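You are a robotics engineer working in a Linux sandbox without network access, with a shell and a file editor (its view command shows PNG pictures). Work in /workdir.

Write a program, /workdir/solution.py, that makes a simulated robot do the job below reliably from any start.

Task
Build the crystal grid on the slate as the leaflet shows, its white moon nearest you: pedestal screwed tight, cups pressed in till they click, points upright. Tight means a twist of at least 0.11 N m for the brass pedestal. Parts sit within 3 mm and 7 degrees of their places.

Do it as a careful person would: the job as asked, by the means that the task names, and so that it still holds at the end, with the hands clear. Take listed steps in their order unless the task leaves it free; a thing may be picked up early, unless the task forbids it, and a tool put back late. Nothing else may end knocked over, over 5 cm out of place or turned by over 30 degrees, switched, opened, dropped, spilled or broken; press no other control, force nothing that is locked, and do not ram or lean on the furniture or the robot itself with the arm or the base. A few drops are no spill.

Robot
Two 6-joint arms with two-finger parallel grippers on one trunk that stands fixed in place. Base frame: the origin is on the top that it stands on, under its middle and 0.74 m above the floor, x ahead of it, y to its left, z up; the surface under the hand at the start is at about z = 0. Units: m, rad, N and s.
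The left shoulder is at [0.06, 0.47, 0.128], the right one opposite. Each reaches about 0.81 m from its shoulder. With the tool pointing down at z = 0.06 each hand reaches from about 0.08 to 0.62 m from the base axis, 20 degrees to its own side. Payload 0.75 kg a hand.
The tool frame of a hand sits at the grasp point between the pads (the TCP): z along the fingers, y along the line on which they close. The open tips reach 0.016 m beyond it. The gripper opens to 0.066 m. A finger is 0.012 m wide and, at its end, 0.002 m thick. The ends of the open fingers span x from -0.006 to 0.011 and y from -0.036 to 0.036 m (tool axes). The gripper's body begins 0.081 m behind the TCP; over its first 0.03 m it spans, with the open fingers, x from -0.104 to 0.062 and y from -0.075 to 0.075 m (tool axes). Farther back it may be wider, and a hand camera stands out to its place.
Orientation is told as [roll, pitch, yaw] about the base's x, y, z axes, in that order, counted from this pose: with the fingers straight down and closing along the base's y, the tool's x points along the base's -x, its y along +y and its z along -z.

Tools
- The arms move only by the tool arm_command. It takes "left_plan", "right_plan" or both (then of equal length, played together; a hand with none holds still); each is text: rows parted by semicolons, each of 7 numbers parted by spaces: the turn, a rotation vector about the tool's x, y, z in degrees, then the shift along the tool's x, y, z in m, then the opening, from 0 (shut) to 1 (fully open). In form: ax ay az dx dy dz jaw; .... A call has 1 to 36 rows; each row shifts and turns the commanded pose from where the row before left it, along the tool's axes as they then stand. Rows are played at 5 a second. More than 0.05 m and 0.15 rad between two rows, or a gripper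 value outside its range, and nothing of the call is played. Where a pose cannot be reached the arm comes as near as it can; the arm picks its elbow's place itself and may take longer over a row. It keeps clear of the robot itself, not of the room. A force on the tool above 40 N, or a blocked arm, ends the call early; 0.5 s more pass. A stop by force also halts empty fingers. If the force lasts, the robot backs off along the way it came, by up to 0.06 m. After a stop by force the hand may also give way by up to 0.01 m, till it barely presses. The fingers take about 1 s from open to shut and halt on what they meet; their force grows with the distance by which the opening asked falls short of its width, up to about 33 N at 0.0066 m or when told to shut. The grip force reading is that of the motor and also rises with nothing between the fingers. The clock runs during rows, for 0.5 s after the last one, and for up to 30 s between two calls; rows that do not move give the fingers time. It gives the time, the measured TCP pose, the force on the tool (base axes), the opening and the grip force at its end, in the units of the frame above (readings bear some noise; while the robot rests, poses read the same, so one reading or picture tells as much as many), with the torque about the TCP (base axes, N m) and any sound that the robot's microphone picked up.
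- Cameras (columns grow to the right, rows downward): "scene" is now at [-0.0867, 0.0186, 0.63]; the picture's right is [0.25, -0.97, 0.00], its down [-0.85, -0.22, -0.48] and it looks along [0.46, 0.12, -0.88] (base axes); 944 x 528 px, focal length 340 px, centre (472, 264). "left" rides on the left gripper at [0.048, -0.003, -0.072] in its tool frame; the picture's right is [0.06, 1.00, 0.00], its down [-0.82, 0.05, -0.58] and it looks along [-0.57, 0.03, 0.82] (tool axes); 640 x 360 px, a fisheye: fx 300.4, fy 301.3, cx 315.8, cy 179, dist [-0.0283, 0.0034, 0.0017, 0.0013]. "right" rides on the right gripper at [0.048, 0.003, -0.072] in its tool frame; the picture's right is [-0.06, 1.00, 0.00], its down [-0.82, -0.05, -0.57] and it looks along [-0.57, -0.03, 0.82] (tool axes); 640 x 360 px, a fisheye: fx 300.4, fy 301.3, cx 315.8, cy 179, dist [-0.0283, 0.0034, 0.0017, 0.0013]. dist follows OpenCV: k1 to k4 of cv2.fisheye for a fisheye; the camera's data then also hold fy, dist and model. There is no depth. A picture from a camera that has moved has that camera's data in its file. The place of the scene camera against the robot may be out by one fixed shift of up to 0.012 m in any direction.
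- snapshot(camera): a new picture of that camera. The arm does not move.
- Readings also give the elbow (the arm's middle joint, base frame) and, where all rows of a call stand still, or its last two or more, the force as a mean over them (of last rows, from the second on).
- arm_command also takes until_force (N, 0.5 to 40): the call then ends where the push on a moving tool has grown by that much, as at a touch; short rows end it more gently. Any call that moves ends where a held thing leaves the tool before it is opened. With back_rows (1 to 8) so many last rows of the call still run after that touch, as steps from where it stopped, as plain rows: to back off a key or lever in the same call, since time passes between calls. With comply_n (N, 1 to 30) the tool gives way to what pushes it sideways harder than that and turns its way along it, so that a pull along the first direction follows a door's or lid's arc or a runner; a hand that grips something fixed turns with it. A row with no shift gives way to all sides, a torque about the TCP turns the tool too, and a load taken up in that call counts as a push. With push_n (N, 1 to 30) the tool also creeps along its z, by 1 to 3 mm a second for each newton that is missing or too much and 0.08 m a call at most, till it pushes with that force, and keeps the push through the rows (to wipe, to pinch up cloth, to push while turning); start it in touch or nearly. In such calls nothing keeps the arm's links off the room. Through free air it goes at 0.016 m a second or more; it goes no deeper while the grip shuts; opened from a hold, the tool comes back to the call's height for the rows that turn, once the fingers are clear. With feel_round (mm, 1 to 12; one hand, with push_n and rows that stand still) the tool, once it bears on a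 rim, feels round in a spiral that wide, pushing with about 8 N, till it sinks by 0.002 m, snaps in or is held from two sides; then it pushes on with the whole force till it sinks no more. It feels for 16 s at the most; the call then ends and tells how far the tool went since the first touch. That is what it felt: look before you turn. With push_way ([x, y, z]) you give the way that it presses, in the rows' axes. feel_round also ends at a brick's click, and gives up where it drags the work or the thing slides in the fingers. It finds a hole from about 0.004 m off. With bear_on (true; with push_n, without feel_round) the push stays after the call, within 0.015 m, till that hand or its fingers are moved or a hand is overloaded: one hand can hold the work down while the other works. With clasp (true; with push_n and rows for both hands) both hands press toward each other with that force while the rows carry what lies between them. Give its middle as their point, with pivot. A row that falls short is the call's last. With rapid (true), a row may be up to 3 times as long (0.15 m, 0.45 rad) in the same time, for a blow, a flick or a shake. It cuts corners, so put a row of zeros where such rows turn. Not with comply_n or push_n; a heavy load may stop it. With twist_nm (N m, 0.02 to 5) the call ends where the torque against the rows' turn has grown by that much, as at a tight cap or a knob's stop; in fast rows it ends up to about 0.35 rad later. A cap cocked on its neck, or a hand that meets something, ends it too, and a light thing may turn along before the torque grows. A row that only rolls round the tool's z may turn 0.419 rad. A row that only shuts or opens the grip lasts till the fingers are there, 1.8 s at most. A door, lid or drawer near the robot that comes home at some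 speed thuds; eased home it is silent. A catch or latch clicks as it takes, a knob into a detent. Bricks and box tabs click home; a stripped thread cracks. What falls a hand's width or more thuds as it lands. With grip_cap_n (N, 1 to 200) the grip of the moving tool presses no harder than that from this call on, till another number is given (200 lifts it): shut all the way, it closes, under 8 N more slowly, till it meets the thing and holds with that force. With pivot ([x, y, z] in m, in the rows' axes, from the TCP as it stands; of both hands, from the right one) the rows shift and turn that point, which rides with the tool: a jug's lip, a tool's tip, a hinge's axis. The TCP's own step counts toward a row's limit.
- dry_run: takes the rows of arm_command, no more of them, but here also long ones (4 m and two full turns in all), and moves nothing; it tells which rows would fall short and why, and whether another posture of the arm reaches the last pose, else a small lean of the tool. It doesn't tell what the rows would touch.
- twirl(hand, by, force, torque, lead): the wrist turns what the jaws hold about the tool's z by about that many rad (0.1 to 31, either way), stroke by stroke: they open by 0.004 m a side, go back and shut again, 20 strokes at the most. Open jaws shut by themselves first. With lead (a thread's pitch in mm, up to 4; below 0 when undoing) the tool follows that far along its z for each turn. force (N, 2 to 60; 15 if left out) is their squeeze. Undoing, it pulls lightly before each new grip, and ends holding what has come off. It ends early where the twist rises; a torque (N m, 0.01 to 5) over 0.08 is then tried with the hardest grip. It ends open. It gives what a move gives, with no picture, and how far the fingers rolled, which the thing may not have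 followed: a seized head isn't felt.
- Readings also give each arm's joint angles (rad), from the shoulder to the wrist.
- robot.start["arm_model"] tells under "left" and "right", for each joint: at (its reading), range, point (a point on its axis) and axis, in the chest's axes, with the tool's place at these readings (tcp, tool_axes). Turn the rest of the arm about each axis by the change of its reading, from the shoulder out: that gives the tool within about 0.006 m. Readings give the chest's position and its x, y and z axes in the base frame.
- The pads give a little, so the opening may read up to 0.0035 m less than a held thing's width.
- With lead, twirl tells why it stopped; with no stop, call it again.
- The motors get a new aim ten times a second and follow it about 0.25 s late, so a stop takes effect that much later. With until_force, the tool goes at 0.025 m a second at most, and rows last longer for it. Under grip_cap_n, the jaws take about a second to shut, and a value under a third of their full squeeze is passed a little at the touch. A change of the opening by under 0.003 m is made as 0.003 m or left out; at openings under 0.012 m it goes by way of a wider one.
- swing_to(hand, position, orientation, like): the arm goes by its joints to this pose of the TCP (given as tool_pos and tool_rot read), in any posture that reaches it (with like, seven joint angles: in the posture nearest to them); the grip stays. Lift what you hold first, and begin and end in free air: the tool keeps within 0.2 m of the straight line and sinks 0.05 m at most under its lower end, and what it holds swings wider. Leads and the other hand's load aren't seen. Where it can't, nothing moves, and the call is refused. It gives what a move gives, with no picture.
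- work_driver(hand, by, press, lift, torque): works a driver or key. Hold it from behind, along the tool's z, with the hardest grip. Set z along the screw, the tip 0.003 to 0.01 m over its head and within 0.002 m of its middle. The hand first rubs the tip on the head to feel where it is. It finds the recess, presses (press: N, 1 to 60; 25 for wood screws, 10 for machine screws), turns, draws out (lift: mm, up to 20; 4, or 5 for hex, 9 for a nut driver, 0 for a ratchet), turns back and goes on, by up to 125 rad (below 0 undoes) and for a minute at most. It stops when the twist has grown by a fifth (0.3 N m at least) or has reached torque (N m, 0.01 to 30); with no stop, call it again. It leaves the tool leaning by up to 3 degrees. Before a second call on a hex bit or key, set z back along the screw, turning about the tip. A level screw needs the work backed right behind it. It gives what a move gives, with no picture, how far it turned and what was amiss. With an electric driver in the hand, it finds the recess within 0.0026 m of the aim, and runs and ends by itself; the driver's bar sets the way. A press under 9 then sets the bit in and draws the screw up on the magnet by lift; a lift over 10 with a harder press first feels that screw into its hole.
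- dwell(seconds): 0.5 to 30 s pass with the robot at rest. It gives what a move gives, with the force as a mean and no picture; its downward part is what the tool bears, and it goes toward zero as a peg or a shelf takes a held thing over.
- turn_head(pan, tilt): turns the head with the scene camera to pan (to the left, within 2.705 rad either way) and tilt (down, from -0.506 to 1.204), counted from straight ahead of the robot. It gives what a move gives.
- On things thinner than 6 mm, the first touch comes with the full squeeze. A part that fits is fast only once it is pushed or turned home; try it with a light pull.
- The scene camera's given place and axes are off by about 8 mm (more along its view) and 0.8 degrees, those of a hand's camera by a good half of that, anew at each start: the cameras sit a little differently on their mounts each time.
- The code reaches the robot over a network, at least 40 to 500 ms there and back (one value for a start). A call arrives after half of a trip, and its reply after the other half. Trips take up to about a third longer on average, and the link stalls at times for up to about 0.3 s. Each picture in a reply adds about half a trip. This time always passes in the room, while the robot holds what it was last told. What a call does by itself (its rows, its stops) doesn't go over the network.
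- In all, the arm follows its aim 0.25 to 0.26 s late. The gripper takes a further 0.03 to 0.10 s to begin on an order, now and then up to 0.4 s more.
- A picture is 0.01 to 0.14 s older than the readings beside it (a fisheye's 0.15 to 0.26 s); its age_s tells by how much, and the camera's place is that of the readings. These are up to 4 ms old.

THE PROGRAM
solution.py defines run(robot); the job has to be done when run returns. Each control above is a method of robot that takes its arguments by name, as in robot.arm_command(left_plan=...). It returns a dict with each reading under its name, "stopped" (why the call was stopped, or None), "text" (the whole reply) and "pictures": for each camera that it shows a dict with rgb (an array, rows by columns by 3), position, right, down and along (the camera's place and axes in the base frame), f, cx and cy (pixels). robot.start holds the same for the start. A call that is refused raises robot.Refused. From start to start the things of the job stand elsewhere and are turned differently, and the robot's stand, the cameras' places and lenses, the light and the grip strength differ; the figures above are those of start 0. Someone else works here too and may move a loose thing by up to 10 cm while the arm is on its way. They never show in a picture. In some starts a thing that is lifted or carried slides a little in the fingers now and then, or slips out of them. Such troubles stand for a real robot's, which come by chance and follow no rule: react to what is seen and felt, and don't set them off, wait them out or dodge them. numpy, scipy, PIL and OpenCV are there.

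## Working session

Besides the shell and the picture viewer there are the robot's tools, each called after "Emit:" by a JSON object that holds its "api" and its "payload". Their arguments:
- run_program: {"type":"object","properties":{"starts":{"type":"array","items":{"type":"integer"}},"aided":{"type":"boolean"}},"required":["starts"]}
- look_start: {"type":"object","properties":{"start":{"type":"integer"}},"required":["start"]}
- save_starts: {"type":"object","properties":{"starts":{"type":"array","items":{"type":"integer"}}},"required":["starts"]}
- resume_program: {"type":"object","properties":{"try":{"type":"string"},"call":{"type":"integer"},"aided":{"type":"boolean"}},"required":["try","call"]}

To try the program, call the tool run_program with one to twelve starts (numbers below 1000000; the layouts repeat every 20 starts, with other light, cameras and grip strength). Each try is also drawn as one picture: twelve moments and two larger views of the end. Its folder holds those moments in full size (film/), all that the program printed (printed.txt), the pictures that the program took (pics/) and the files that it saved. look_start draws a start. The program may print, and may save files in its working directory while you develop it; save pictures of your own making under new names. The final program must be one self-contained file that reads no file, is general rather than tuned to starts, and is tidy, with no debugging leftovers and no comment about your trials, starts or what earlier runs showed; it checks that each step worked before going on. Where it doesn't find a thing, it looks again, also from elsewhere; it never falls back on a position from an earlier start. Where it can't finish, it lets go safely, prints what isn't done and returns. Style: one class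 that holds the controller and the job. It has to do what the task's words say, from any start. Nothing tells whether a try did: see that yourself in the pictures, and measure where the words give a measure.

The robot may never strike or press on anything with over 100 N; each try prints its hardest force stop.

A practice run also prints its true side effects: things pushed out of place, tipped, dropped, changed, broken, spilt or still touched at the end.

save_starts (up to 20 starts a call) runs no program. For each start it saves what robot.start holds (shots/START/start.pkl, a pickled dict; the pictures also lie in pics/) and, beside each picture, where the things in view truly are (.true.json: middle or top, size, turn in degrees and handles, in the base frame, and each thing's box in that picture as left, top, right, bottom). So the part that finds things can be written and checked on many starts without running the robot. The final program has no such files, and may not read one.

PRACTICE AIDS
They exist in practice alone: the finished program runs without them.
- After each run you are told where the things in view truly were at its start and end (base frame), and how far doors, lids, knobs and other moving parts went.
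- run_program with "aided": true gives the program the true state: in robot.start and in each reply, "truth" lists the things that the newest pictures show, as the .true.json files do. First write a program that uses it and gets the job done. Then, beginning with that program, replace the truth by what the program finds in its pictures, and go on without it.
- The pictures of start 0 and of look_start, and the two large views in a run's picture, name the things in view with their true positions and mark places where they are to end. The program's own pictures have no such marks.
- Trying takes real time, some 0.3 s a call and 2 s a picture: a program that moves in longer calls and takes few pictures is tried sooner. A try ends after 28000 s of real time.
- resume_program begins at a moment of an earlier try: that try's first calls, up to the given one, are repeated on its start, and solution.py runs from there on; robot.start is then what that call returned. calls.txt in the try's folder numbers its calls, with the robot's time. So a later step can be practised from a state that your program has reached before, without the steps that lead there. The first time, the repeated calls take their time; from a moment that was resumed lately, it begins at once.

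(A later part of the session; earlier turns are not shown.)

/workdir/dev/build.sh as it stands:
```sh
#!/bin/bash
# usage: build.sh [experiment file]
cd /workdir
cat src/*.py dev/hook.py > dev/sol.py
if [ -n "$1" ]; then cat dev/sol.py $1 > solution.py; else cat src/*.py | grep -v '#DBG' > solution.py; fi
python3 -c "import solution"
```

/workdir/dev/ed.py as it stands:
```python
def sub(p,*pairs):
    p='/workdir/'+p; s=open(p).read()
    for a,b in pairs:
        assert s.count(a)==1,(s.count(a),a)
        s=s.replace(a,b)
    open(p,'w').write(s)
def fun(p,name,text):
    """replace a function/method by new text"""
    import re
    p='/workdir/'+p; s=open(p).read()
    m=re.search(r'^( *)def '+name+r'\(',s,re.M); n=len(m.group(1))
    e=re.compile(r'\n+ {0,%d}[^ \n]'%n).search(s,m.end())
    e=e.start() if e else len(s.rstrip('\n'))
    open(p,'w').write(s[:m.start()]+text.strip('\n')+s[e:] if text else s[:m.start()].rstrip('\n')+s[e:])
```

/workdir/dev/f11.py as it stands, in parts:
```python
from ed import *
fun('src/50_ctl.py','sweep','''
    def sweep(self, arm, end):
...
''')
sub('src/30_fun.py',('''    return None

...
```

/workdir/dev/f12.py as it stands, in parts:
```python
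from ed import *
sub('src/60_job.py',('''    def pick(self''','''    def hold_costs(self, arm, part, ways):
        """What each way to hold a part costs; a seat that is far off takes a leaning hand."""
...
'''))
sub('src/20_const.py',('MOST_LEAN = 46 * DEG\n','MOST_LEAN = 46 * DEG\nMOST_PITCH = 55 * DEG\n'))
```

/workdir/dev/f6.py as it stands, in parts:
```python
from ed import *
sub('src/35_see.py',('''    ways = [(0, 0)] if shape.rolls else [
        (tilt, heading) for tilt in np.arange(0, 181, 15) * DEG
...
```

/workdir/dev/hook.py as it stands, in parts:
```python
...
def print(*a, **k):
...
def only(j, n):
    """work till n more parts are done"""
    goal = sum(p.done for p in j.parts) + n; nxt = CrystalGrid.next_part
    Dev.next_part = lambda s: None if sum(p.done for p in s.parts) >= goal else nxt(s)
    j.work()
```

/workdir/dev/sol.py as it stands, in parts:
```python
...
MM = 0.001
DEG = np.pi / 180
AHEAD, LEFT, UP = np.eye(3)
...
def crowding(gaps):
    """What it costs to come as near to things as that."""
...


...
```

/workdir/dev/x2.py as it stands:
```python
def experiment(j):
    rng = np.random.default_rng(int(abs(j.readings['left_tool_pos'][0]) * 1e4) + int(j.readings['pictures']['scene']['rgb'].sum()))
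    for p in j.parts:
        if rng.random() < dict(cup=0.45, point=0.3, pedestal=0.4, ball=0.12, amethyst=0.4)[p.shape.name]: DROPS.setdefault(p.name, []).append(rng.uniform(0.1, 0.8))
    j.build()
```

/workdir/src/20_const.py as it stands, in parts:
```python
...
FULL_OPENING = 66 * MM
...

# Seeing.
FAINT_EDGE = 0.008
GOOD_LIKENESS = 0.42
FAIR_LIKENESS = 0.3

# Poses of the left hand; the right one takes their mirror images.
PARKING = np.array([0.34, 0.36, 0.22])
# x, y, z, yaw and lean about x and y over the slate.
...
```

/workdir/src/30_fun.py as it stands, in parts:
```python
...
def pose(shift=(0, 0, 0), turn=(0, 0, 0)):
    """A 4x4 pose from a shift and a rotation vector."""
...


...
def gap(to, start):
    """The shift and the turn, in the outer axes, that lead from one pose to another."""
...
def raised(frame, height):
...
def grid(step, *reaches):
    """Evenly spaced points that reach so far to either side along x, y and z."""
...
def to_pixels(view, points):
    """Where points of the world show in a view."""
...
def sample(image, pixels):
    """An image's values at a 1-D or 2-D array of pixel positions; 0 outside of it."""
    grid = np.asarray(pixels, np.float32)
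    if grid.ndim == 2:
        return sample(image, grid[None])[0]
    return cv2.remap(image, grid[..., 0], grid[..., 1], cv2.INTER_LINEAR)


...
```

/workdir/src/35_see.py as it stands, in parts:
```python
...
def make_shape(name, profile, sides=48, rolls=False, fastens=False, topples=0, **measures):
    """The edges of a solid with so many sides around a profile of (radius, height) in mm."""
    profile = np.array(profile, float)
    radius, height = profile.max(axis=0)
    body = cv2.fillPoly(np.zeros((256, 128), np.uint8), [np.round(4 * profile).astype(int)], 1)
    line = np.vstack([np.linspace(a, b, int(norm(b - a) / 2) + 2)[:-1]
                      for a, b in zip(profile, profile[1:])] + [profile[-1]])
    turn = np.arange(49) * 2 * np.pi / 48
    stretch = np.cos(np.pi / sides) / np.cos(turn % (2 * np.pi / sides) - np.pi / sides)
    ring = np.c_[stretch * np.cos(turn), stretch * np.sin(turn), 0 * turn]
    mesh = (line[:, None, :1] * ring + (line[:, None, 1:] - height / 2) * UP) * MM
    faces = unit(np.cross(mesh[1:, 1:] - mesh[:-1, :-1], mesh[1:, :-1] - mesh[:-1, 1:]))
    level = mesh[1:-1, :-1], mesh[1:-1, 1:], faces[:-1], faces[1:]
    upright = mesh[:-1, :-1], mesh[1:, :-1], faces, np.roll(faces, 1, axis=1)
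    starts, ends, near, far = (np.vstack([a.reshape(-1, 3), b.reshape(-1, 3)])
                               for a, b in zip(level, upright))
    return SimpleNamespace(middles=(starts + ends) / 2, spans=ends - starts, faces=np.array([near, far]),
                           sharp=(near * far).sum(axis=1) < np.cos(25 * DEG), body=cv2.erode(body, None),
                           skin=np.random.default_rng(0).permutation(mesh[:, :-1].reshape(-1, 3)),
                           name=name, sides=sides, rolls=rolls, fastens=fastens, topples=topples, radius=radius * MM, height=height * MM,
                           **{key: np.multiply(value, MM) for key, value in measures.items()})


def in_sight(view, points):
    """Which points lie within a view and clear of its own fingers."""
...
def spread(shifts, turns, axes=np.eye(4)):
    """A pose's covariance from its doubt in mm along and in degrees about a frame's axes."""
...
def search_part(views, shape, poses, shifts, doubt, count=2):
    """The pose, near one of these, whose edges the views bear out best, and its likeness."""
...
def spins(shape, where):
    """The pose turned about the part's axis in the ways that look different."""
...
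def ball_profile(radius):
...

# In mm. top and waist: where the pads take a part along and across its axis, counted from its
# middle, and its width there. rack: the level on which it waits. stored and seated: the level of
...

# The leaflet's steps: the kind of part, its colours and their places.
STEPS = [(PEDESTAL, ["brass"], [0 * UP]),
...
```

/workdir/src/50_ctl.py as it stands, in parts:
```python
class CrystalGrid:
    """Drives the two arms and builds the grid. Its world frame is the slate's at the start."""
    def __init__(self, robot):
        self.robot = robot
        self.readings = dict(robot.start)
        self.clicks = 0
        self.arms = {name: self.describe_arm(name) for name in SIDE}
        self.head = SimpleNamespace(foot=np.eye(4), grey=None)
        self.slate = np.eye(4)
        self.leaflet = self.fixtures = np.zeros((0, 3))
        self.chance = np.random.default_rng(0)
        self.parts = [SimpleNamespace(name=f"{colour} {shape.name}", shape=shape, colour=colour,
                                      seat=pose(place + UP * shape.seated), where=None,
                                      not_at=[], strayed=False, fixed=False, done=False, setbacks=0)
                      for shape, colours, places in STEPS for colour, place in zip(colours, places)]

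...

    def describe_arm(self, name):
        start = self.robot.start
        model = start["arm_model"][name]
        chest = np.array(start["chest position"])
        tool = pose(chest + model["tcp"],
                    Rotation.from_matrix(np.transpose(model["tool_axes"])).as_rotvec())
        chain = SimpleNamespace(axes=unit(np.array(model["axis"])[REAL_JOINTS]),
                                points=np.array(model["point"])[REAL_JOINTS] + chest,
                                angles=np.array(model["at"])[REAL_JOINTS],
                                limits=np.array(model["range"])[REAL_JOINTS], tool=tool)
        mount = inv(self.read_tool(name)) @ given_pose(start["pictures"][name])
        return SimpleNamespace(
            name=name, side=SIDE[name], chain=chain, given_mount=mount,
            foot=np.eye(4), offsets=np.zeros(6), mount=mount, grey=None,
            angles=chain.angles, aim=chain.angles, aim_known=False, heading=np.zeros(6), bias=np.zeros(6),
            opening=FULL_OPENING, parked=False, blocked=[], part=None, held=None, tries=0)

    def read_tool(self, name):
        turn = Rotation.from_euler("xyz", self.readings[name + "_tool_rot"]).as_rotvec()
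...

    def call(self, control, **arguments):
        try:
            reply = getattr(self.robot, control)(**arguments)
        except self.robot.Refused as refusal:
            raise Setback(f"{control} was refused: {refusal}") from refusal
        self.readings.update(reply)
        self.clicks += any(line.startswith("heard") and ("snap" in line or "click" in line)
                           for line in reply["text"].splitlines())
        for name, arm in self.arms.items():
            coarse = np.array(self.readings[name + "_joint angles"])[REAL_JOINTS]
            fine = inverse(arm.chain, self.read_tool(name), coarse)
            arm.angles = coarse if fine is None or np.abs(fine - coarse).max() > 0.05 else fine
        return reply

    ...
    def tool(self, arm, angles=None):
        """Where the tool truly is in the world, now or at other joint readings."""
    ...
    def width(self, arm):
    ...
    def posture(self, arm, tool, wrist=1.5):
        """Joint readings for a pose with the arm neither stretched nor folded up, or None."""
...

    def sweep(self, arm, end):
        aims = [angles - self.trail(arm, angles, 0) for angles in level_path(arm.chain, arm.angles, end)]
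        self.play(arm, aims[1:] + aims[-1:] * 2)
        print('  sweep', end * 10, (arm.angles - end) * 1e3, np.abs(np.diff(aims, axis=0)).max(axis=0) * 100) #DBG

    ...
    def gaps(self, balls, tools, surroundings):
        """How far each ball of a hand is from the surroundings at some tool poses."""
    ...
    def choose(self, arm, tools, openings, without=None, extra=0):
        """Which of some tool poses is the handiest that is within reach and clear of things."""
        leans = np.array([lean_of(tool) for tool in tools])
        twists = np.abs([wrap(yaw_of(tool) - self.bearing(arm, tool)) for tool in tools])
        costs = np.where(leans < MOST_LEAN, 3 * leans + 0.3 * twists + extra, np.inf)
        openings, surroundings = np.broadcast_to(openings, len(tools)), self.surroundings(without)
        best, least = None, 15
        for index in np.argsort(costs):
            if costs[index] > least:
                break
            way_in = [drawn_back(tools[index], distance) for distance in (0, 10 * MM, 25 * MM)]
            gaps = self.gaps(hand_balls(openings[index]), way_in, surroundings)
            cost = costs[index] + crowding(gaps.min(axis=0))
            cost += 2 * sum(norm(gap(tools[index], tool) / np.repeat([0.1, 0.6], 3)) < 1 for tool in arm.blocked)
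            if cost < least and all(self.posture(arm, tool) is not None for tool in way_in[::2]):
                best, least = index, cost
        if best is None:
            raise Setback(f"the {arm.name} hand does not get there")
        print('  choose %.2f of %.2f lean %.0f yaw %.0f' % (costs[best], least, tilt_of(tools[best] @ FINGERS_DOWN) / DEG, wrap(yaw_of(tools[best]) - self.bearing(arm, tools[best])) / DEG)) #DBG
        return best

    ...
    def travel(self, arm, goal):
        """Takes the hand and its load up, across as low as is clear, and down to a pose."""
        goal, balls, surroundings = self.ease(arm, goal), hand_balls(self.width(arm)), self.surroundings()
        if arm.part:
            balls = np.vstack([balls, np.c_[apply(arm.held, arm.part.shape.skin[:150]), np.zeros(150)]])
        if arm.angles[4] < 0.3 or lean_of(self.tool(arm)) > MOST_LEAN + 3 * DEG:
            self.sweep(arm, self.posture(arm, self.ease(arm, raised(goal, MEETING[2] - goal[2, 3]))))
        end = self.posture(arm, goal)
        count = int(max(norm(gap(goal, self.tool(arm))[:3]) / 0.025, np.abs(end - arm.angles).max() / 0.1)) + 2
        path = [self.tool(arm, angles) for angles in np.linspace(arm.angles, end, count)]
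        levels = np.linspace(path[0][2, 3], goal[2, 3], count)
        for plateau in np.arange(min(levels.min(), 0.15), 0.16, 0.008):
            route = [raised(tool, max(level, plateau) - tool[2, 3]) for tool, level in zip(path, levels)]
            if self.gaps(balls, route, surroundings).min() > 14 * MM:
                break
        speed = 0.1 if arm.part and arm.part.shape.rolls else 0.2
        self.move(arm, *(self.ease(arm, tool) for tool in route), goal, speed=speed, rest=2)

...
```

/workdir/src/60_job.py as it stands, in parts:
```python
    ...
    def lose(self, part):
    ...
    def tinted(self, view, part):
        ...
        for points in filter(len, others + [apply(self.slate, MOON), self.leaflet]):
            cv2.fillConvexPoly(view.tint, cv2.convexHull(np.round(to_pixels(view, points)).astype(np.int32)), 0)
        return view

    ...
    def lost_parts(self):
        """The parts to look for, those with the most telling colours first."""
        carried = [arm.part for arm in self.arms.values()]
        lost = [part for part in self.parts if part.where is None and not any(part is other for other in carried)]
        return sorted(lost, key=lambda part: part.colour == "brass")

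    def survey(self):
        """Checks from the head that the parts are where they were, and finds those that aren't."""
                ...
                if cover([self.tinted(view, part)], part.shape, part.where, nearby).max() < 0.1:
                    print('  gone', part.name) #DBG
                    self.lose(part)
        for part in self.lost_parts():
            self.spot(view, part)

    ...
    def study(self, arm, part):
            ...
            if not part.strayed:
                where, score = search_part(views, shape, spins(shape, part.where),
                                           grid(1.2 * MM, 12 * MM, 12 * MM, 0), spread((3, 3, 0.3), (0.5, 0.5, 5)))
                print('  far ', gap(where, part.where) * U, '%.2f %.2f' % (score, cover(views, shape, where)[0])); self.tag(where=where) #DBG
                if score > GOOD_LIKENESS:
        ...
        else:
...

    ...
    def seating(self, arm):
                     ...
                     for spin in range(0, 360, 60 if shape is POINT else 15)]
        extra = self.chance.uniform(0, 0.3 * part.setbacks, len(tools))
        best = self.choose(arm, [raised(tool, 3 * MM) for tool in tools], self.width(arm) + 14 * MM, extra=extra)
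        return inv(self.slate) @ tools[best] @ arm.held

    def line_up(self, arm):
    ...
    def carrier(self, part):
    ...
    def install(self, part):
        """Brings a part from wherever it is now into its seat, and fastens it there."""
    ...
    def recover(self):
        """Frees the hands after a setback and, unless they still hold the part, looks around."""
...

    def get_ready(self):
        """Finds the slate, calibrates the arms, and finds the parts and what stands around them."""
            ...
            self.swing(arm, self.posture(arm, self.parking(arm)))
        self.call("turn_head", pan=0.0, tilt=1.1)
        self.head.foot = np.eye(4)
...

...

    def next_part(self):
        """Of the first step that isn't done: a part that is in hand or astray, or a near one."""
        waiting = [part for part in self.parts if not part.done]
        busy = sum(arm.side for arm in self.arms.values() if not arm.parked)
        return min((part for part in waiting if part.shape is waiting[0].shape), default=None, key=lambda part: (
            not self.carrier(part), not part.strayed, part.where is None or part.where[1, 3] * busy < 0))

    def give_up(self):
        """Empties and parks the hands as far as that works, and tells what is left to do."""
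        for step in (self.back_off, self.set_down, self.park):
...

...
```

```bash
cd /workdir/dev; cat > e.py <<'E'
from ed import *
sub('src/30_fun.py',('''    grid = np.asarray(pixels, np.float32)
    if grid.ndim == 2:
        return sample(image, grid[None])[0]
    return cv2.remap(image, grid[..., 0], grid[..., 1], cv2.INTER_LINEAR)
''','''    pixels = np.asarray(pixels, np.float32)
    if pixels.ndim == 2:
        return sample(image, pixels[None])[0]
    return cv2.remap(image, pixels[..., 0], pixels[..., 1], cv2.INTER_LINEAR)
'''))
sub('src/35_see.py',
('''    return SimpleNamespace(middles=(starts + ends) / 2, spans=ends - starts, faces=np.array([near, far]),
                           sharp=(near * far).sum(axis=1) < np.cos(25 * DEG), body=cv2.erode(body, None),
                           skin=np.random.default_rng(0).permutation(mesh[:, :-1].reshape(-1, 3)),
                           name=name, sides=sides, rolls=rolls, fastens=fastens, topples=topples, radius=radius * MM, height=height * MM,
                           **{key: np.multiply(value, MM) for key, value in measures.items()})
''','''    return SimpleNamespace(
        name=name, sides=sides, rolls=rolls, fastens=fastens, topples=topples,
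        middles=(starts + ends) / 2, spans=ends - starts, faces=np.array([near, far]),
        sharp=(near * far).sum(axis=1) < np.cos(25 * DEG), body=cv2.erode(body, None),
        skin=np.random.default_rng(0).permutation(mesh[:, :-1].reshape(-1, 3)),
        radius=radius * MM, height=height * MM,
        **{key: np.multiply(value, MM) for key, value in measures.items()})
'''))
s=open('../src/35_see.py').read(); a=s.index('# In mm. top and waist'); b=s.index("# The leaflet's steps")
s=s[:a]+'''# topples: the most, in degrees, by which a fallen part tilts. The other measures are in mm.
# top, waist: where the pads take a part along and across its axis, and its width there.
# rack: the level on which it waits. stored, seated: the level of its middle there and on the slate.
# entry: how far it goes down into its seat. sunk: from what height on the seat guides it.
PEDESTAL = make_shape(
    "pedestal", [(0, 0), (14, 0), (14, 11.5), (8, 16), (8, 37), (16.8, 43), (16.8, 55), (14, 55),
                 (14, 46), (0, 46)], fastens=True, topples=180,
    top=(16, 34), waist=(-21, 28), rack=-16, stored=11, seated=27.5, entry=10, sunk=5.5)
CUP = make_shape(
    "cup", [(0, 0), (4, 0), (4, 10), (11.85, 10), (11.85, 24), (9.5, 24), (9.5, 18), (0, 18)],
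    fastens=True, topples=180,
    top=(8.5, 24), waist=(5, 24), rack=-3, stored=-0.7, seated=2, entry=10, sunk=4.5)
POINT = make_shape(
    "point", [(0, 0), (11.55, 0), (11.55, 42), (1.2, 56), (0, 56)], sides=6, topples=135,
    top=(4, 20), waist=(-18, 20), rack=-3, stored=13.5, seated=16.5, entry=11.5, sunk=3.5)
BALL = make_shape(
    "ball", ball_profile(14.6), rolls=True,
    top=(-1, 30), waist=(0, 30), rack=-9, stored=4.5, seated=25.6, entry=3, sunk=2)
AMETHYST = make_shape(
    "amethyst", ball_profile(21.9), rolls=True,
    top=(-3, 44), waist=(0, 44), rack=-9, stored=10.5, seated=72, entry=5, sunk=2)

'''+s[b:]
open('../src/35_see.py','w').write(s)
sub('src/20_const.py',("# Poses of the left hand; the right one takes their mirror images.\n","# Pan and tilt of the head.\nHEAD_POSES = [(0.0, 1.1), (0.2, 1.15), (-0.2, 1.0)]\n\n# Poses of the left hand; the right one takes their mirror images.\n"))
sub('src/50_ctl.py',
('''            cost = costs[index] + crowding(gaps.min(axis=0))
            cost += 2 * sum(norm(gap(tools[index], tool) / np.repeat([0.1, 0.6], 3)) < 1 for tool in arm.blocked)
''','''            alike = [norm(gap(tools[index], tool) / np.repeat([0.1, 0.6], 3)) < 1 for tool in arm.blocked]
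            cost = costs[index] + crowding(gaps.min(axis=0)) + 2 * sum(alike)
'''),
('''        end = self.posture(arm, goal)
        count = int(max(norm(gap(goal, self.tool(arm))[:3]) / 0.025, np.abs(end - arm.angles).max() / 0.1)) + 2
''','''        end, distance = self.posture(arm, goal), norm(gap(goal, self.tool(arm))[:3])
        count = int(max(distance / 0.025, np.abs(end - arm.angles).max() / 0.1)) + 2
'''),
('''    def sweep(self, arm, end):
''','''    def sweep(self, arm, end):
        """Goes to a posture in free air, even one that has the wrist bent the other way."""
'''),
('''    def call(self, control, **arguments):
''','''    def call(self, control, **arguments):
        """Works one of the robot's controls and takes note of the readings and of clicks."""
'''),
('''    def describe_arm(self, name):
''','''    def describe_arm(self, name):
        """An arm's model, with room for its errors, its aim and what it holds."""
'''),
('''            angles=chain.angles, aim=chain.angles, aim_known=False, heading=np.zeros(6), bias=np.zeros(6),
            opening=FULL_OPENING, parked=False, blocked=[], part=None, held=None, tries=0)
''','''            angles=chain.angles, aim=chain.angles, aim_known=False, heading=np.zeros(6),
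            bias=np.zeros(6), parked=False, blocked=[],
            opening=FULL_OPENING, part=None, held=None, tries=0)
'''),
('''        self.parts = [SimpleNamespace(name=f"{colour} {shape.name}", shape=shape, colour=colour,
                                      seat=pose(place + UP * shape.seated), where=None,
                                      not_at=[], strayed=False, fixed=False, done=False, setbacks=0)
''','''        self.parts = [SimpleNamespace(name=f"{colour} {shape.name}", shape=shape, colour=colour,
                                      seat=pose(place + UP * shape.seated), where=None, not_at=[],
                                      strayed=False, fixed=False, done=False, setbacks=0)
'''))
sub('src/60_job.py',
('''            cv2.fillConvexPoly(view.tint, cv2.convexHull(np.round(to_pixels(view, points)).astype(np.int32)), 0)
''','''            pixels = np.round(to_pixels(view, points)).astype(np.int32)
            cv2.fillConvexPoly(view.tint, cv2.convexHull(pixels), 0)
'''),
('''        carried = [arm.part for arm in self.arms.values()]
        lost = [part for part in self.parts if part.where is None and not any(part is other for other in carried)]
''','''        lost = [part for part in self.parts if part.where is None and not self.carrier(part)]
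'''),
('''                where, score = search_part(views, shape, spins(shape, part.where),
                                           grid(1.2 * MM, 12 * MM, 12 * MM, 0), spread((3, 3, 0.3), (0.5, 0.5, 5)))
''','''                shifts, doubt = grid(1.2 * MM, 12 * MM, 12 * MM, 0), spread((3, 3, 0.3), (0.5, 0.5, 5))
                where, score = search_part(views, shape, spins(shape, part.where), shifts, doubt)
'''),
('''        extra = self.chance.uniform(0, 0.3 * part.setbacks, len(tools))
        best = self.choose(arm, [raised(tool, 3 * MM) for tool in tools], self.width(arm) + 14 * MM, extra=extra)
''','''        best = self.choose(arm, [raised(tool, 3 * MM) for tool in tools], self.width(arm) + 14 * MM,
                           extra=self.chance.uniform(0, 0.3 * part.setbacks, len(tools)))
'''),
('    def get_ready(self):','    def get_ready(self, pan, tilt):'),('pan=0.0, tilt=1.1','pan=pan, tilt=tilt'))
fun('src/60_job.py','next_part','''
    def next_part(self):
        """Of the first step that isn't done: a part that is in hand or astray, or a near one."""
        waiting = [part for part in self.parts if not part.done]
        step = [part for part in waiting if part.shape is waiting[0].shape]
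        busy = sum(arm.side for arm in self.arms.values() if not arm.parked)
        return min(step, default=None, key=lambda part: (
            not self.carrier(part), not part.strayed, part.where is None or part.where[1, 3] * busy < 0))
''')
s=open('../src/60_job.py').read(); a=s.index('    def give_up(self):')
s=s[:a]+'''    def install_all(self):
        """Installs part after part, trying again after setbacks till a part has had too many."""
        upset = False
        while (part := self.next_part()) and part.setbacks < MOST_SETBACKS:
            self.now = part.name; print('==', part.name, len(self.log)) #DBG
            try:
                if upset:
                    self.recover()
                    upset = False
                    continue
                self.install(part)
                part.done = True
                if not self.next_part():
                    self.survey()
            except Setback as setback:
                print(f"The {part.name}: {setback}.")
                part.setbacks, part.strayed, upset = part.setbacks + 1, True, True

    def finish(self):
        """Empties and parks the hands as far as that works, and tells what is left to do."""
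        for step, arm in itertools.product((self.back_off, self.set_down, self.park), self.arms.values()):
            try:
                if arm.part or step != self.set_down:
                    step(arm)
            except Setback as setback:
                print(f"Clearing the {arm.name} hand: {setback}.")
        undone = [part.name for part in self.parts if not part.done]
        print("Not done: " + ", ".join(undone) if undone else "The crystal grid is built.")

    def build(self):
        for pan, tilt in HEAD_POSES:
            try:
                self.get_ready(pan, tilt)
            except Setback as setback:
                print(f"Getting ready: {setback}.")
            else:
                self.install_all()
                break
        self.finish()


def run(robot):
    CrystalGrid(robot).build()
'''
open('../src/60_job.py','w').write(s)
sub('src/20_const.py',("# Seeing.\n","# Seeing and trying.\n"),("FAIR_LIKENESS = 0.3\n","FAIR_LIKENESS = 0.3\nMOST_SETBACKS = 12\n"))
E
python3 e.py; sed -i 's/j\.work()/j.install_all()/' hook.py res.sh; ./build.sh dev/x2.py
```

```text
(no output)
```

```bash
cd /workdir/dev; cat > e.py <<'E'
from ed import *
sub('src/60_job.py',('''                    print('  gone', part.name) #DBG
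                    self.lose(part)
''','''                    print('  gone', part.name) #DBG
                    self.lose(part)
                    part.setbacks += 1
'''))
E
python3 e.py; ./build.sh dev/x2.py
```

```text
(no output)
```

Emit:
{"api": "run_program", "payload": {"starts": [5,6,13,15,16,17,18,19], "aided": true}}

```text
start 5: the program ran to its end; ended at 1332 s after 711 calls; force stops 0; side effects: none; picture: runs/026_start5/film.png
truly, at the start (base frame, m): amethyst ball middle [0.323, -0.23, 0.036], turned 90.0 degrees; red stone ball middle [0.176, -0.265, 0.03], turned 90.0 degrees; milky quartz point middle [0.118, 0.34, 0.039], turned 98.0 degrees; orange stone ball middle [0.176, 0.265, 0.03], turned 90.0 degrees; pink calcite point middle [0.183, 0.34, 0.039], turned 115.0 degrees; yellow stone ball middle [0.108, -0.265, 0.03], turned 90.0 degrees; milky quartz point middle [0.248, 0.34, 0.039], turned 132.0 degrees; green stone ball middle [0.108, 0.265, 0.03], turned 90.0 degrees; pink calcite point middle [0.118, -0.34, 0.039], turned 149.0 degrees; teal stone ball middle [0.244, -0.265, 0.03], turned 90.0 degrees; milky quartz point middle [0.183, -0.34, 0.039], turned 166.0 degrees; blue stone ball middle [0.244, 0.265, 0.03], turned 90.0 degrees; pink calcite point middle [0.248, -0.34, 0.039], turned -177.0 degrees; brass pedestal middle [0.323, 0.23, 0.037], turned 90.0 degrees; brass cup middle [0.118, 0.195, 0.025], turned 90.0 degrees; brass cup middle [0.178, 0.195, 0.025], turned 90.0 degrees
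truly, at the end (base frame, m): amethyst ball middle [0.218, 0.0, 0.097], turned 118.0 degrees; red stone ball middle [0.125, 0.054, 0.052], turned 120.0 degrees; milky quartz point middle [0.156, -0.001, 0.042], turned 30.0 degrees; orange stone ball middle [0.218, 0.108, 0.052], turned 91.0 degrees; pink calcite point middle [0.187, 0.053, 0.042], turned 90.0 degrees; yellow stone ball middle [0.312, 0.054, 0.052], turned 75.0 degrees; milky quartz point middle [0.249, 0.053, 0.042], turned 90.0 degrees; green stone ball middle [0.312, -0.054, 0.052], turned 104.0 degrees; pink calcite point middle [0.188, -0.054, 0.042], turned 150.0 degrees; teal stone ball middle [0.218, -0.108, 0.052], turned 105.0 degrees; milky quartz point middle [0.249, -0.055, 0.042], turned -150.0 degrees; blue stone ball middle [0.125, -0.054, 0.052], turned 45.0 degrees; pink calcite point middle [0.28, -0.001, 0.042], turned -30.0 degrees; brass pedestal middle [0.218, 0.0, 0.053], turned 60.0 degrees; brass cup middle [0.125, 0.054, 0.028], turned 78.0 degrees; brass cup middle [0.218, 0.108, 0.028], turned 104.0 degrees

start 6: the program ran to its end; ended at 1658 s after 884 calls; force stops 0; side effects: none; picture: runs/026_start6/film.png
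truly, at the start (base frame, m): amethyst ball middle [0.323, -0.23, 0.036], turned 90.0 degrees; red stone ball middle [0.176, -0.265, 0.03], turned 90.0 degrees; milky quartz point middle [0.118, 0.34, 0.039], turned 98.0 degrees; orange stone ball middle [0.176, 0.265, 0.03], turned 90.0 degrees; pink calcite point middle [0.183, 0.34, 0.039], turned 115.0 degrees; yellow stone ball middle [0.108, -0.265, 0.03], turned 90.0 degrees; milky quartz point middle [0.248, 0.34, 0.039], turned 132.0 degrees; green stone ball middle [0.108, 0.265, 0.03], turned 90.0 degrees; pink calcite point middle [0.118, -0.34, 0.039], turned 149.0 degrees; teal stone ball middle [0.244, -0.265, 0.03], turned 90.0 degrees; milky quartz point middle [0.183, -0.34, 0.039], turned 166.0 degrees; blue stone ball middle [0.244, 0.265, 0.03], turned 90.0 degrees; pink calcite point middle [0.248, -0.34, 0.039], turned -177.0 degrees; brass pedestal middle [0.323, 0.23, 0.037], turned 90.0 degrees; brass cup middle [0.118, 0.195, 0.025], turned 90.0 degrees; brass cup middle [0.178, 0.195, 0.025], turned 90.0 degrees
truly, at the end (base frame, m): amethyst ball middle [0.218, -0.001, 0.097], turned 88.0 degrees; red stone ball middle [0.125, 0.053, 0.052], turned 120.0 degrees; milky quartz point middle [0.156, -0.001, 0.042], turned 30.0 degrees; orange stone ball middle [0.218, 0.107, 0.052], turned 89.0 degrees; pink calcite point middle [0.187, 0.053, 0.042], turned -30.0 degrees; yellow stone ball middle [0.312, 0.053, 0.052], turned 75.0 degrees; milky quartz point middle [0.249, 0.053, 0.042], turned 90.0 degrees; green stone ball middle [0.312, -0.055, 0.052], turned -17.0 degrees; pink calcite point middle [0.187, -0.055, 0.042], turned 150.0 degrees; teal stone ball middle [0.218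, -0.109, 0.052], turned 105.0 degrees; milky quartz point middle [0.25, -0.055, 0.042], turned 150.0 degrees; blue stone ball middle [0.125, -0.055, 0.052], turned 45.0 degrees; pink calcite point middle [0.28, 0.0, 0.042], turned -150.0 degrees; brass pedestal middle [0.218, -0.001, 0.053], turned 47.0 degrees; brass cup middle [0.125, 0.053, 0.028], turned 89.0 degrees; brass cup middle [0.218, 0.107, 0.028], turned 75.0 degrees

start 13: the program ran to its end; ended at 1064 s after 676 calls; force stops 0; side effects: none; picture: runs/026_start13/film.png
truly, at the start (base frame, m): amethyst ball middle [0.323, -0.23, 0.036], turned 90.0 degrees; red stone ball middle [0.176, -0.265, 0.03], turned 90.0 degrees; milky quartz point middle [0.118, 0.34, 0.039], turned 98.0 degrees; orange stone ball middle [0.176, 0.265, 0.03], turned 90.0 degrees; pink calcite point middle [0.183, 0.34, 0.039], turned 115.0 degrees; yellow stone ball middle [0.108, -0.265, 0.03], turned 90.0 degrees; milky quartz point middle [0.248, 0.34, 0.039], turned 132.0 degrees; green stone ball middle [0.108, 0.265, 0.03], turned 90.0 degrees; pink calcite point middle [0.118, -0.34, 0.039], turned 149.0 degrees; teal stone ball middle [0.244, -0.265, 0.03], turned 90.0 degrees; milky quartz point middle [0.183, -0.34, 0.039], turned 166.0 degrees; blue stone ball middle [0.244, 0.265, 0.03], turned 90.0 degrees; pink calcite point middle [0.248, -0.34, 0.039], turned -177.0 degrees; brass pedestal middle [0.323, 0.23, 0.037], turned 90.0 degrees; brass cup middle [0.118, 0.195, 0.025], turned 90.0 degrees; brass cup middle [0.178, 0.195, 0.025], turned 90.0 degrees
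truly, at the end (base frame, m): amethyst ball middle [0.218, -0.001, 0.097], turned 120.0 degrees; red stone ball middle [0.125, 0.053, 0.052], turned 135.0 degrees; milky quartz point middle [0.156, 0.0, 0.042], turned 30.0 degrees; orange stone ball middle [0.218, 0.107, 0.052], turned 90.0 degrees; pink calcite point middle [0.187, 0.053, 0.042], turned 90.0 degrees; yellow stone ball middle [0.312, 0.053, 0.052], turned 74.0 degrees; milky quartz point middle [0.249, 0.054, 0.042], turned 90.0 degrees; green stone ball middle [0.312, -0.055, 0.052], turned 104.0 degrees; pink calcite point middle [0.187, -0.054, 0.042], turned 150.0 degrees; teal stone ball middle [0.218, -0.109, 0.052], turned 106.0 degrees; milky quartz point middle [0.249, -0.054, 0.042], turned 150.0 degrees; blue stone ball middle [0.125, -0.055, 0.052], turned 27.0 degrees; pink calcite point middle [0.28, 0.0, 0.042], turned -150.0 degrees; brass pedestal middle [0.218, -0.001, 0.053], turned 60.0 degrees; brass cup middle [0.218, 0.107, 0.028], turned 90.0 degrees; brass cup middle [0.312, 0.053, 0.028], turned 104.0 degrees

start 15: the program ran to its end; ended at 1354 s after 715 calls; force stops 0; side effects: none; picture: runs/026_start15/film.png
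truly, at the start (base frame, m): amethyst ball middle [0.323, -0.23, 0.036], turned 90.0 degrees; red stone ball middle [0.176, -0.265, 0.03], turned 90.0 degrees; milky quartz point middle [0.118, 0.34, 0.039], turned 98.0 degrees; orange stone ball middle [0.176, 0.265, 0.03], turned 90.0 degrees; pink calcite point middle [0.183, 0.34, 0.039], turned 115.0 degrees; yellow stone ball middle [0.108, -0.265, 0.03], turned 90.0 degrees; milky quartz point middle [0.248, 0.34, 0.039], turned 132.0 degrees; green stone ball middle [0.108, 0.265, 0.03], turned 90.0 degrees; pink calcite point middle [0.118, -0.34, 0.039], turned 149.0 degrees; teal stone ball middle [0.244, -0.265, 0.03], turned 90.0 degrees; milky quartz point middle [0.183, -0.34, 0.039], turned 166.0 degrees; blue stone ball middle [0.244, 0.265, 0.03], turned 90.0 degrees; pink calcite point middle [0.248, -0.34, 0.039], turned -177.0 degrees; brass pedestal middle [0.323, 0.23, 0.037], turned 90.0 degrees; brass cup middle [0.118, 0.195, 0.025], turned 90.0 degrees; brass cup middle [0.178, 0.195, 0.025], turned 90.0 degrees
truly, at the end (base frame, m): amethyst ball middle [0.219, -0.001, 0.097], turned 120.0 degrees; red stone ball middle [0.125, 0.053, 0.052], turned 120.0 degrees; milky quartz point middle [0.157, 0.0, 0.042], turned 30.0 degrees; orange stone ball middle [0.219, 0.107, 0.052], turned 75.0 degrees; pink calcite point middle [0.188, 0.053, 0.042], turned 90.0 degrees; yellow stone ball middle [0.312, 0.053, 0.052], turned 75.0 degrees; milky quartz point middle [0.249, 0.052, 0.042], turned 90.0 degrees; green stone ball middle [0.312, -0.055, 0.052], turned 105.0 degrees; pink calcite point middle [0.188, -0.055, 0.042], turned 150.0 degrees; teal stone ball middle [0.219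, -0.109, 0.052], turned 106.0 degrees; milky quartz point middle [0.25, -0.054, 0.042], turned -90.0 degrees; blue stone ball middle [0.125, -0.055, 0.052], turned 43.0 degrees; pink calcite point middle [0.281, -0.001, 0.042], turned -30.0 degrees; brass pedestal middle [0.219, -0.001, 0.053], turned 60.0 degrees; brass cup middle [0.125, 0.053, 0.028], turned 14.0 degrees; brass cup middle [0.219, 0.107, 0.028], turned 89.0 degrees

start 16: the program ran to its end; ended at 1191 s after 715 calls; force stops 0; side effects: none; picture: runs/026_start16/film.png
truly, at the start (base frame, m): amethyst ball middle [0.323, -0.23, 0.036], turned 90.0 degrees; red stone ball middle [0.176, -0.265, 0.03], turned 90.0 degrees; milky quartz point middle [0.118, 0.34, 0.039], turned 98.0 degrees; orange stone ball middle [0.176, 0.265, 0.03], turned 90.0 degrees; pink calcite point middle [0.183, 0.34, 0.039], turned 115.0 degrees; yellow stone ball middle [0.108, -0.265, 0.03], turned 90.0 degrees; milky quartz point middle [0.248, 0.34, 0.039], turned 132.0 degrees; green stone ball middle [0.108, 0.265, 0.03], turned 90.0 degrees; pink calcite point middle [0.118, -0.34, 0.039], turned 149.0 degrees; teal stone ball middle [0.244, -0.265, 0.03], turned 90.0 degrees; milky quartz point middle [0.183, -0.34, 0.039], turned 166.0 degrees; blue stone ball middle [0.244, 0.265, 0.03], turned 90.0 degrees; pink calcite point middle [0.248, -0.34, 0.039], turned -177.0 degrees; brass pedestal middle [0.323, 0.23, 0.037], turned 90.0 degrees; brass cup middle [0.118, 0.195, 0.025], turned 90.0 degrees; brass cup middle [0.178, 0.195, 0.025], turned 90.0 degrees
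truly, at the end (base frame, m): amethyst ball middle [0.218, 0.001, 0.097], turned 120.0 degrees; red stone ball middle [0.125, 0.055, 0.052], turned -160.0 degrees; milky quartz point middle [0.156, 0.001, 0.042], turned 30.0 degrees; orange stone ball middle [0.218, 0.109, 0.052], turned 91.0 degrees; pink calcite point middle [0.187, 0.054, 0.042], turned 90.0 degrees; yellow stone ball middle [0.312, 0.055, 0.052], turned 75.0 degrees; milky quartz point middle [0.25, 0.054, 0.042], turned 90.0 degrees; green stone ball middle [0.312, -0.053, 0.052], turned 106.0 degrees; pink calcite point middle [0.187, -0.053, 0.042], turned 150.0 degrees; teal stone ball middle [0.218, -0.107, 0.052], turned 105.0 degrees; milky quartz point middle [0.249, -0.052, 0.042], turned -149.0 degrees; blue stone ball middle [0.125, -0.053, 0.052], turned 45.0 degrees; pink calcite point middle [0.28, 0.0, 0.042], turned -150.0 degrees; brass pedestal middle [0.218, 0.001, 0.053], turned -90.0 degrees; brass cup middle [0.218, 0.109, 0.028], turned 90.0 degrees; brass cup middle [0.312, 0.055, 0.028], turned 89.0 degrees

start 17: the program ran to its end; ended at 1879 s after 863 calls; force stops 0; side effects: none; picture: runs/026_start17/film.png
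truly, at the start (base frame, m): amethyst ball middle [0.323, -0.23, 0.036], turned 90.0 degrees; red stone ball middle [0.176, -0.265, 0.03], turned 90.0 degrees; milky quartz point middle [0.118, 0.34, 0.039], turned 98.0 degrees; orange stone ball middle [0.176, 0.265, 0.03], turned 90.0 degrees; pink calcite point middle [0.183, 0.34, 0.039], turned 115.0 degrees; yellow stone ball middle [0.108, -0.265, 0.03], turned 90.0 degrees; milky quartz point middle [0.248, 0.34, 0.039], turned 132.0 degrees; green stone ball middle [0.108, 0.265, 0.03], turned 90.0 degrees; pink calcite point middle [0.118, -0.34, 0.039], turned 149.0 degrees; teal stone ball middle [0.244, -0.265, 0.03], turned 90.0 degrees; milky quartz point middle [0.183, -0.34, 0.039], turned 166.0 degrees; blue stone ball middle [0.244, 0.265, 0.03], turned 90.0 degrees; pink calcite point middle [0.248, -0.34, 0.039], turned -177.0 degrees; brass pedestal middle [0.323, 0.23, 0.037], turned 90.0 degrees; brass cup middle [0.118, 0.195, 0.025], turned 90.0 degrees; brass cup middle [0.178, 0.195, 0.025], turned 90.0 degrees
truly, at the end (base frame, m): amethyst ball middle [0.219, -0.001, 0.097], turned 120.0 degrees; red stone ball middle [0.125, 0.053, 0.052], turned 120.0 degrees; milky quartz point middle [0.157, -0.002, 0.042], turned 30.0 degrees; orange stone ball middle [0.219, 0.107, 0.052], turned 178.0 degrees; pink calcite point middle [0.187, 0.052, 0.042], turned -30.0 degrees; yellow stone ball middle [0.312, 0.053, 0.052], turned 75.0 degrees; milky quartz point middle [0.249, 0.052, 0.042], turned 90.0 degrees; green stone ball middle [0.312, -0.055, 0.052], turned 104.0 degrees; pink calcite point middle [0.187, -0.055, 0.042], turned 150.0 degrees; teal stone ball middle [0.218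, -0.109, 0.052], turned 107.0 degrees; milky quartz point middle [0.249, -0.055, 0.042], turned -90.0 degrees; blue stone ball middle [0.125, -0.055, 0.052], turned -160.0 degrees; pink calcite point middle [0.281, -0.002, 0.042], turned -150.0 degrees; brass pedestal middle [0.219, -0.001, 0.053], turned 60.0 degrees; brass cup middle [0.219, 0.107, 0.028], turned 91.0 degrees; brass cup middle [0.312, 0.053, 0.028], turned 30.0 degrees

start 18: the program ran to its end; ended at 1470 s after 826 calls; force stops 0; side effects: none; picture: runs/026_start18/film.png
truly, at the start (base frame, m): amethyst ball middle [0.323, -0.23, 0.036], turned 90.0 degrees; red stone ball middle [0.176, -0.265, 0.03], turned 90.0 degrees; milky quartz point middle [0.118, 0.34, 0.039], turned 98.0 degrees; orange stone ball middle [0.176, 0.265, 0.03], turned 90.0 degrees; pink calcite point middle [0.183, 0.34, 0.039], turned 115.0 degrees; yellow stone ball middle [0.108, -0.265, 0.03], turned 90.0 degrees; milky quartz point middle [0.248, 0.34, 0.039], turned 132.0 degrees; green stone ball middle [0.108, 0.265, 0.03], turned 90.0 degrees; pink calcite point middle [0.118, -0.34, 0.039], turned 149.0 degrees; teal stone ball middle [0.244, -0.265, 0.03], turned 90.0 degrees; milky quartz point middle [0.183, -0.34, 0.039], turned 166.0 degrees; blue stone ball middle [0.244, 0.265, 0.03], turned 90.0 degrees; pink calcite point middle [0.248, -0.34, 0.039], turned -177.0 degrees; brass pedestal middle [0.323, 0.23, 0.037], turned 90.0 degrees; brass cup middle [0.118, 0.195, 0.025], turned 90.0 degrees; brass cup middle [0.178, 0.195, 0.025], turned 90.0 degrees
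truly, at the end (base frame, m): amethyst ball middle [0.218, -0.001, 0.097], turned -171.0 degrees; red stone ball middle [0.125, 0.053, 0.052], turned 120.0 degrees; milky quartz point middle [0.156, -0.001, 0.042], turned 30.0 degrees; orange stone ball middle [0.218, 0.107, 0.052], turned 90.0 degrees; pink calcite point middle [0.187, 0.053, 0.042], turned 90.0 degrees; yellow stone ball middle [0.312, 0.053, 0.052], turned 75.0 degrees; milky quartz point middle [0.249, 0.053, 0.042], turned 90.0 degrees; green stone ball middle [0.312, -0.055, 0.052], turned 104.0 degrees; pink calcite point middle [0.187, -0.055, 0.042], turned 150.0 degrees; teal stone ball middle [0.218, -0.109, 0.052], turned 105.0 degrees; milky quartz point middle [0.249, -0.054, 0.042], turned 90.0 degrees; blue stone ball middle [0.125, -0.055, 0.052], turned 45.0 degrees; pink calcite point middle [0.28, -0.001, 0.042], turned -150.0 degrees; brass pedestal middle [0.218, -0.001, 0.053], turned 67.0 degrees; brass cup middle [0.125, 0.053, 0.028], turned 105.0 degrees; brass cup middle [0.218, 0.107, 0.028], turned 75.0 degrees

start 19: the program ran to its end; ended at 1525 s after 895 calls; force stops 0; side effects: none; picture: runs/026_start19/film.png
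truly, at the start (base frame, m): amethyst ball middle [0.323, -0.23, 0.036], turned 90.0 degrees; red stone ball middle [0.176, -0.265, 0.03], turned 90.0 degrees; milky quartz point middle [0.118, 0.34, 0.039], turned 98.0 degrees; orange stone ball middle [0.176, 0.265, 0.03], turned 90.0 degrees; pink calcite point middle [0.183, 0.34, 0.039], turned 115.0 degrees; yellow stone ball middle [0.108, -0.265, 0.03], turned 90.0 degrees; milky quartz point middle [0.248, 0.34, 0.039], turned 132.0 degrees; green stone ball middle [0.108, 0.265, 0.03], turned 90.0 degrees; pink calcite point middle [0.118, -0.34, 0.039], turned 149.0 degrees; teal stone ball middle [0.244, -0.265, 0.03], turned 90.0 degrees; milky quartz point middle [0.183, -0.34, 0.039], turned 166.0 degrees; blue stone ball middle [0.244, 0.265, 0.03], turned 90.0 degrees; pink calcite point middle [0.248, -0.34, 0.039], turned -177.0 degrees; brass pedestal middle [0.323, 0.23, 0.037], turned 90.0 degrees; brass cup middle [0.118, 0.195, 0.025], turned 90.0 degrees; brass cup middle [0.178, 0.195, 0.025], turned 90.0 degrees
truly, at the end (base frame, m): amethyst ball middle [0.218, 0.0, 0.097], turned 120.0 degrees; red stone ball middle [0.125, 0.054, 0.052], turned 120.0 degrees; milky quartz point middle [0.156, -0.001, 0.042], turned 30.0 degrees; orange stone ball middle [0.218, 0.108, 0.052], turned 105.0 degrees; pink calcite point middle [0.187, 0.053, 0.042], turned 90.0 degrees; yellow stone ball middle [0.312, 0.053, 0.052], turned -155.0 degrees; milky quartz point middle [0.249, 0.053, 0.042], turned -30.0 degrees; green stone ball middle [0.312, -0.055, 0.052], turned 105.0 degrees; pink calcite point middle [0.187, -0.055, 0.042], turned -90.0 degrees; teal stone ball middle [0.218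, -0.108, 0.052], turned 150.0 degrees; milky quartz point middle [0.249, -0.054, 0.042], turned 90.0 degrees; blue stone ball middle [0.124, -0.054, 0.052], turned 62.0 degrees; pink calcite point middle [0.28, -0.001, 0.042], turned -150.0 degrees; brass pedestal middle [0.218, 0.0, 0.053], turned 60.0 degrees; brass cup middle [0.218, 0.108, 0.028], turned 163.0 degrees; brass cup middle [0.312, 0.053, 0.028], turned 44.0 degrees
```

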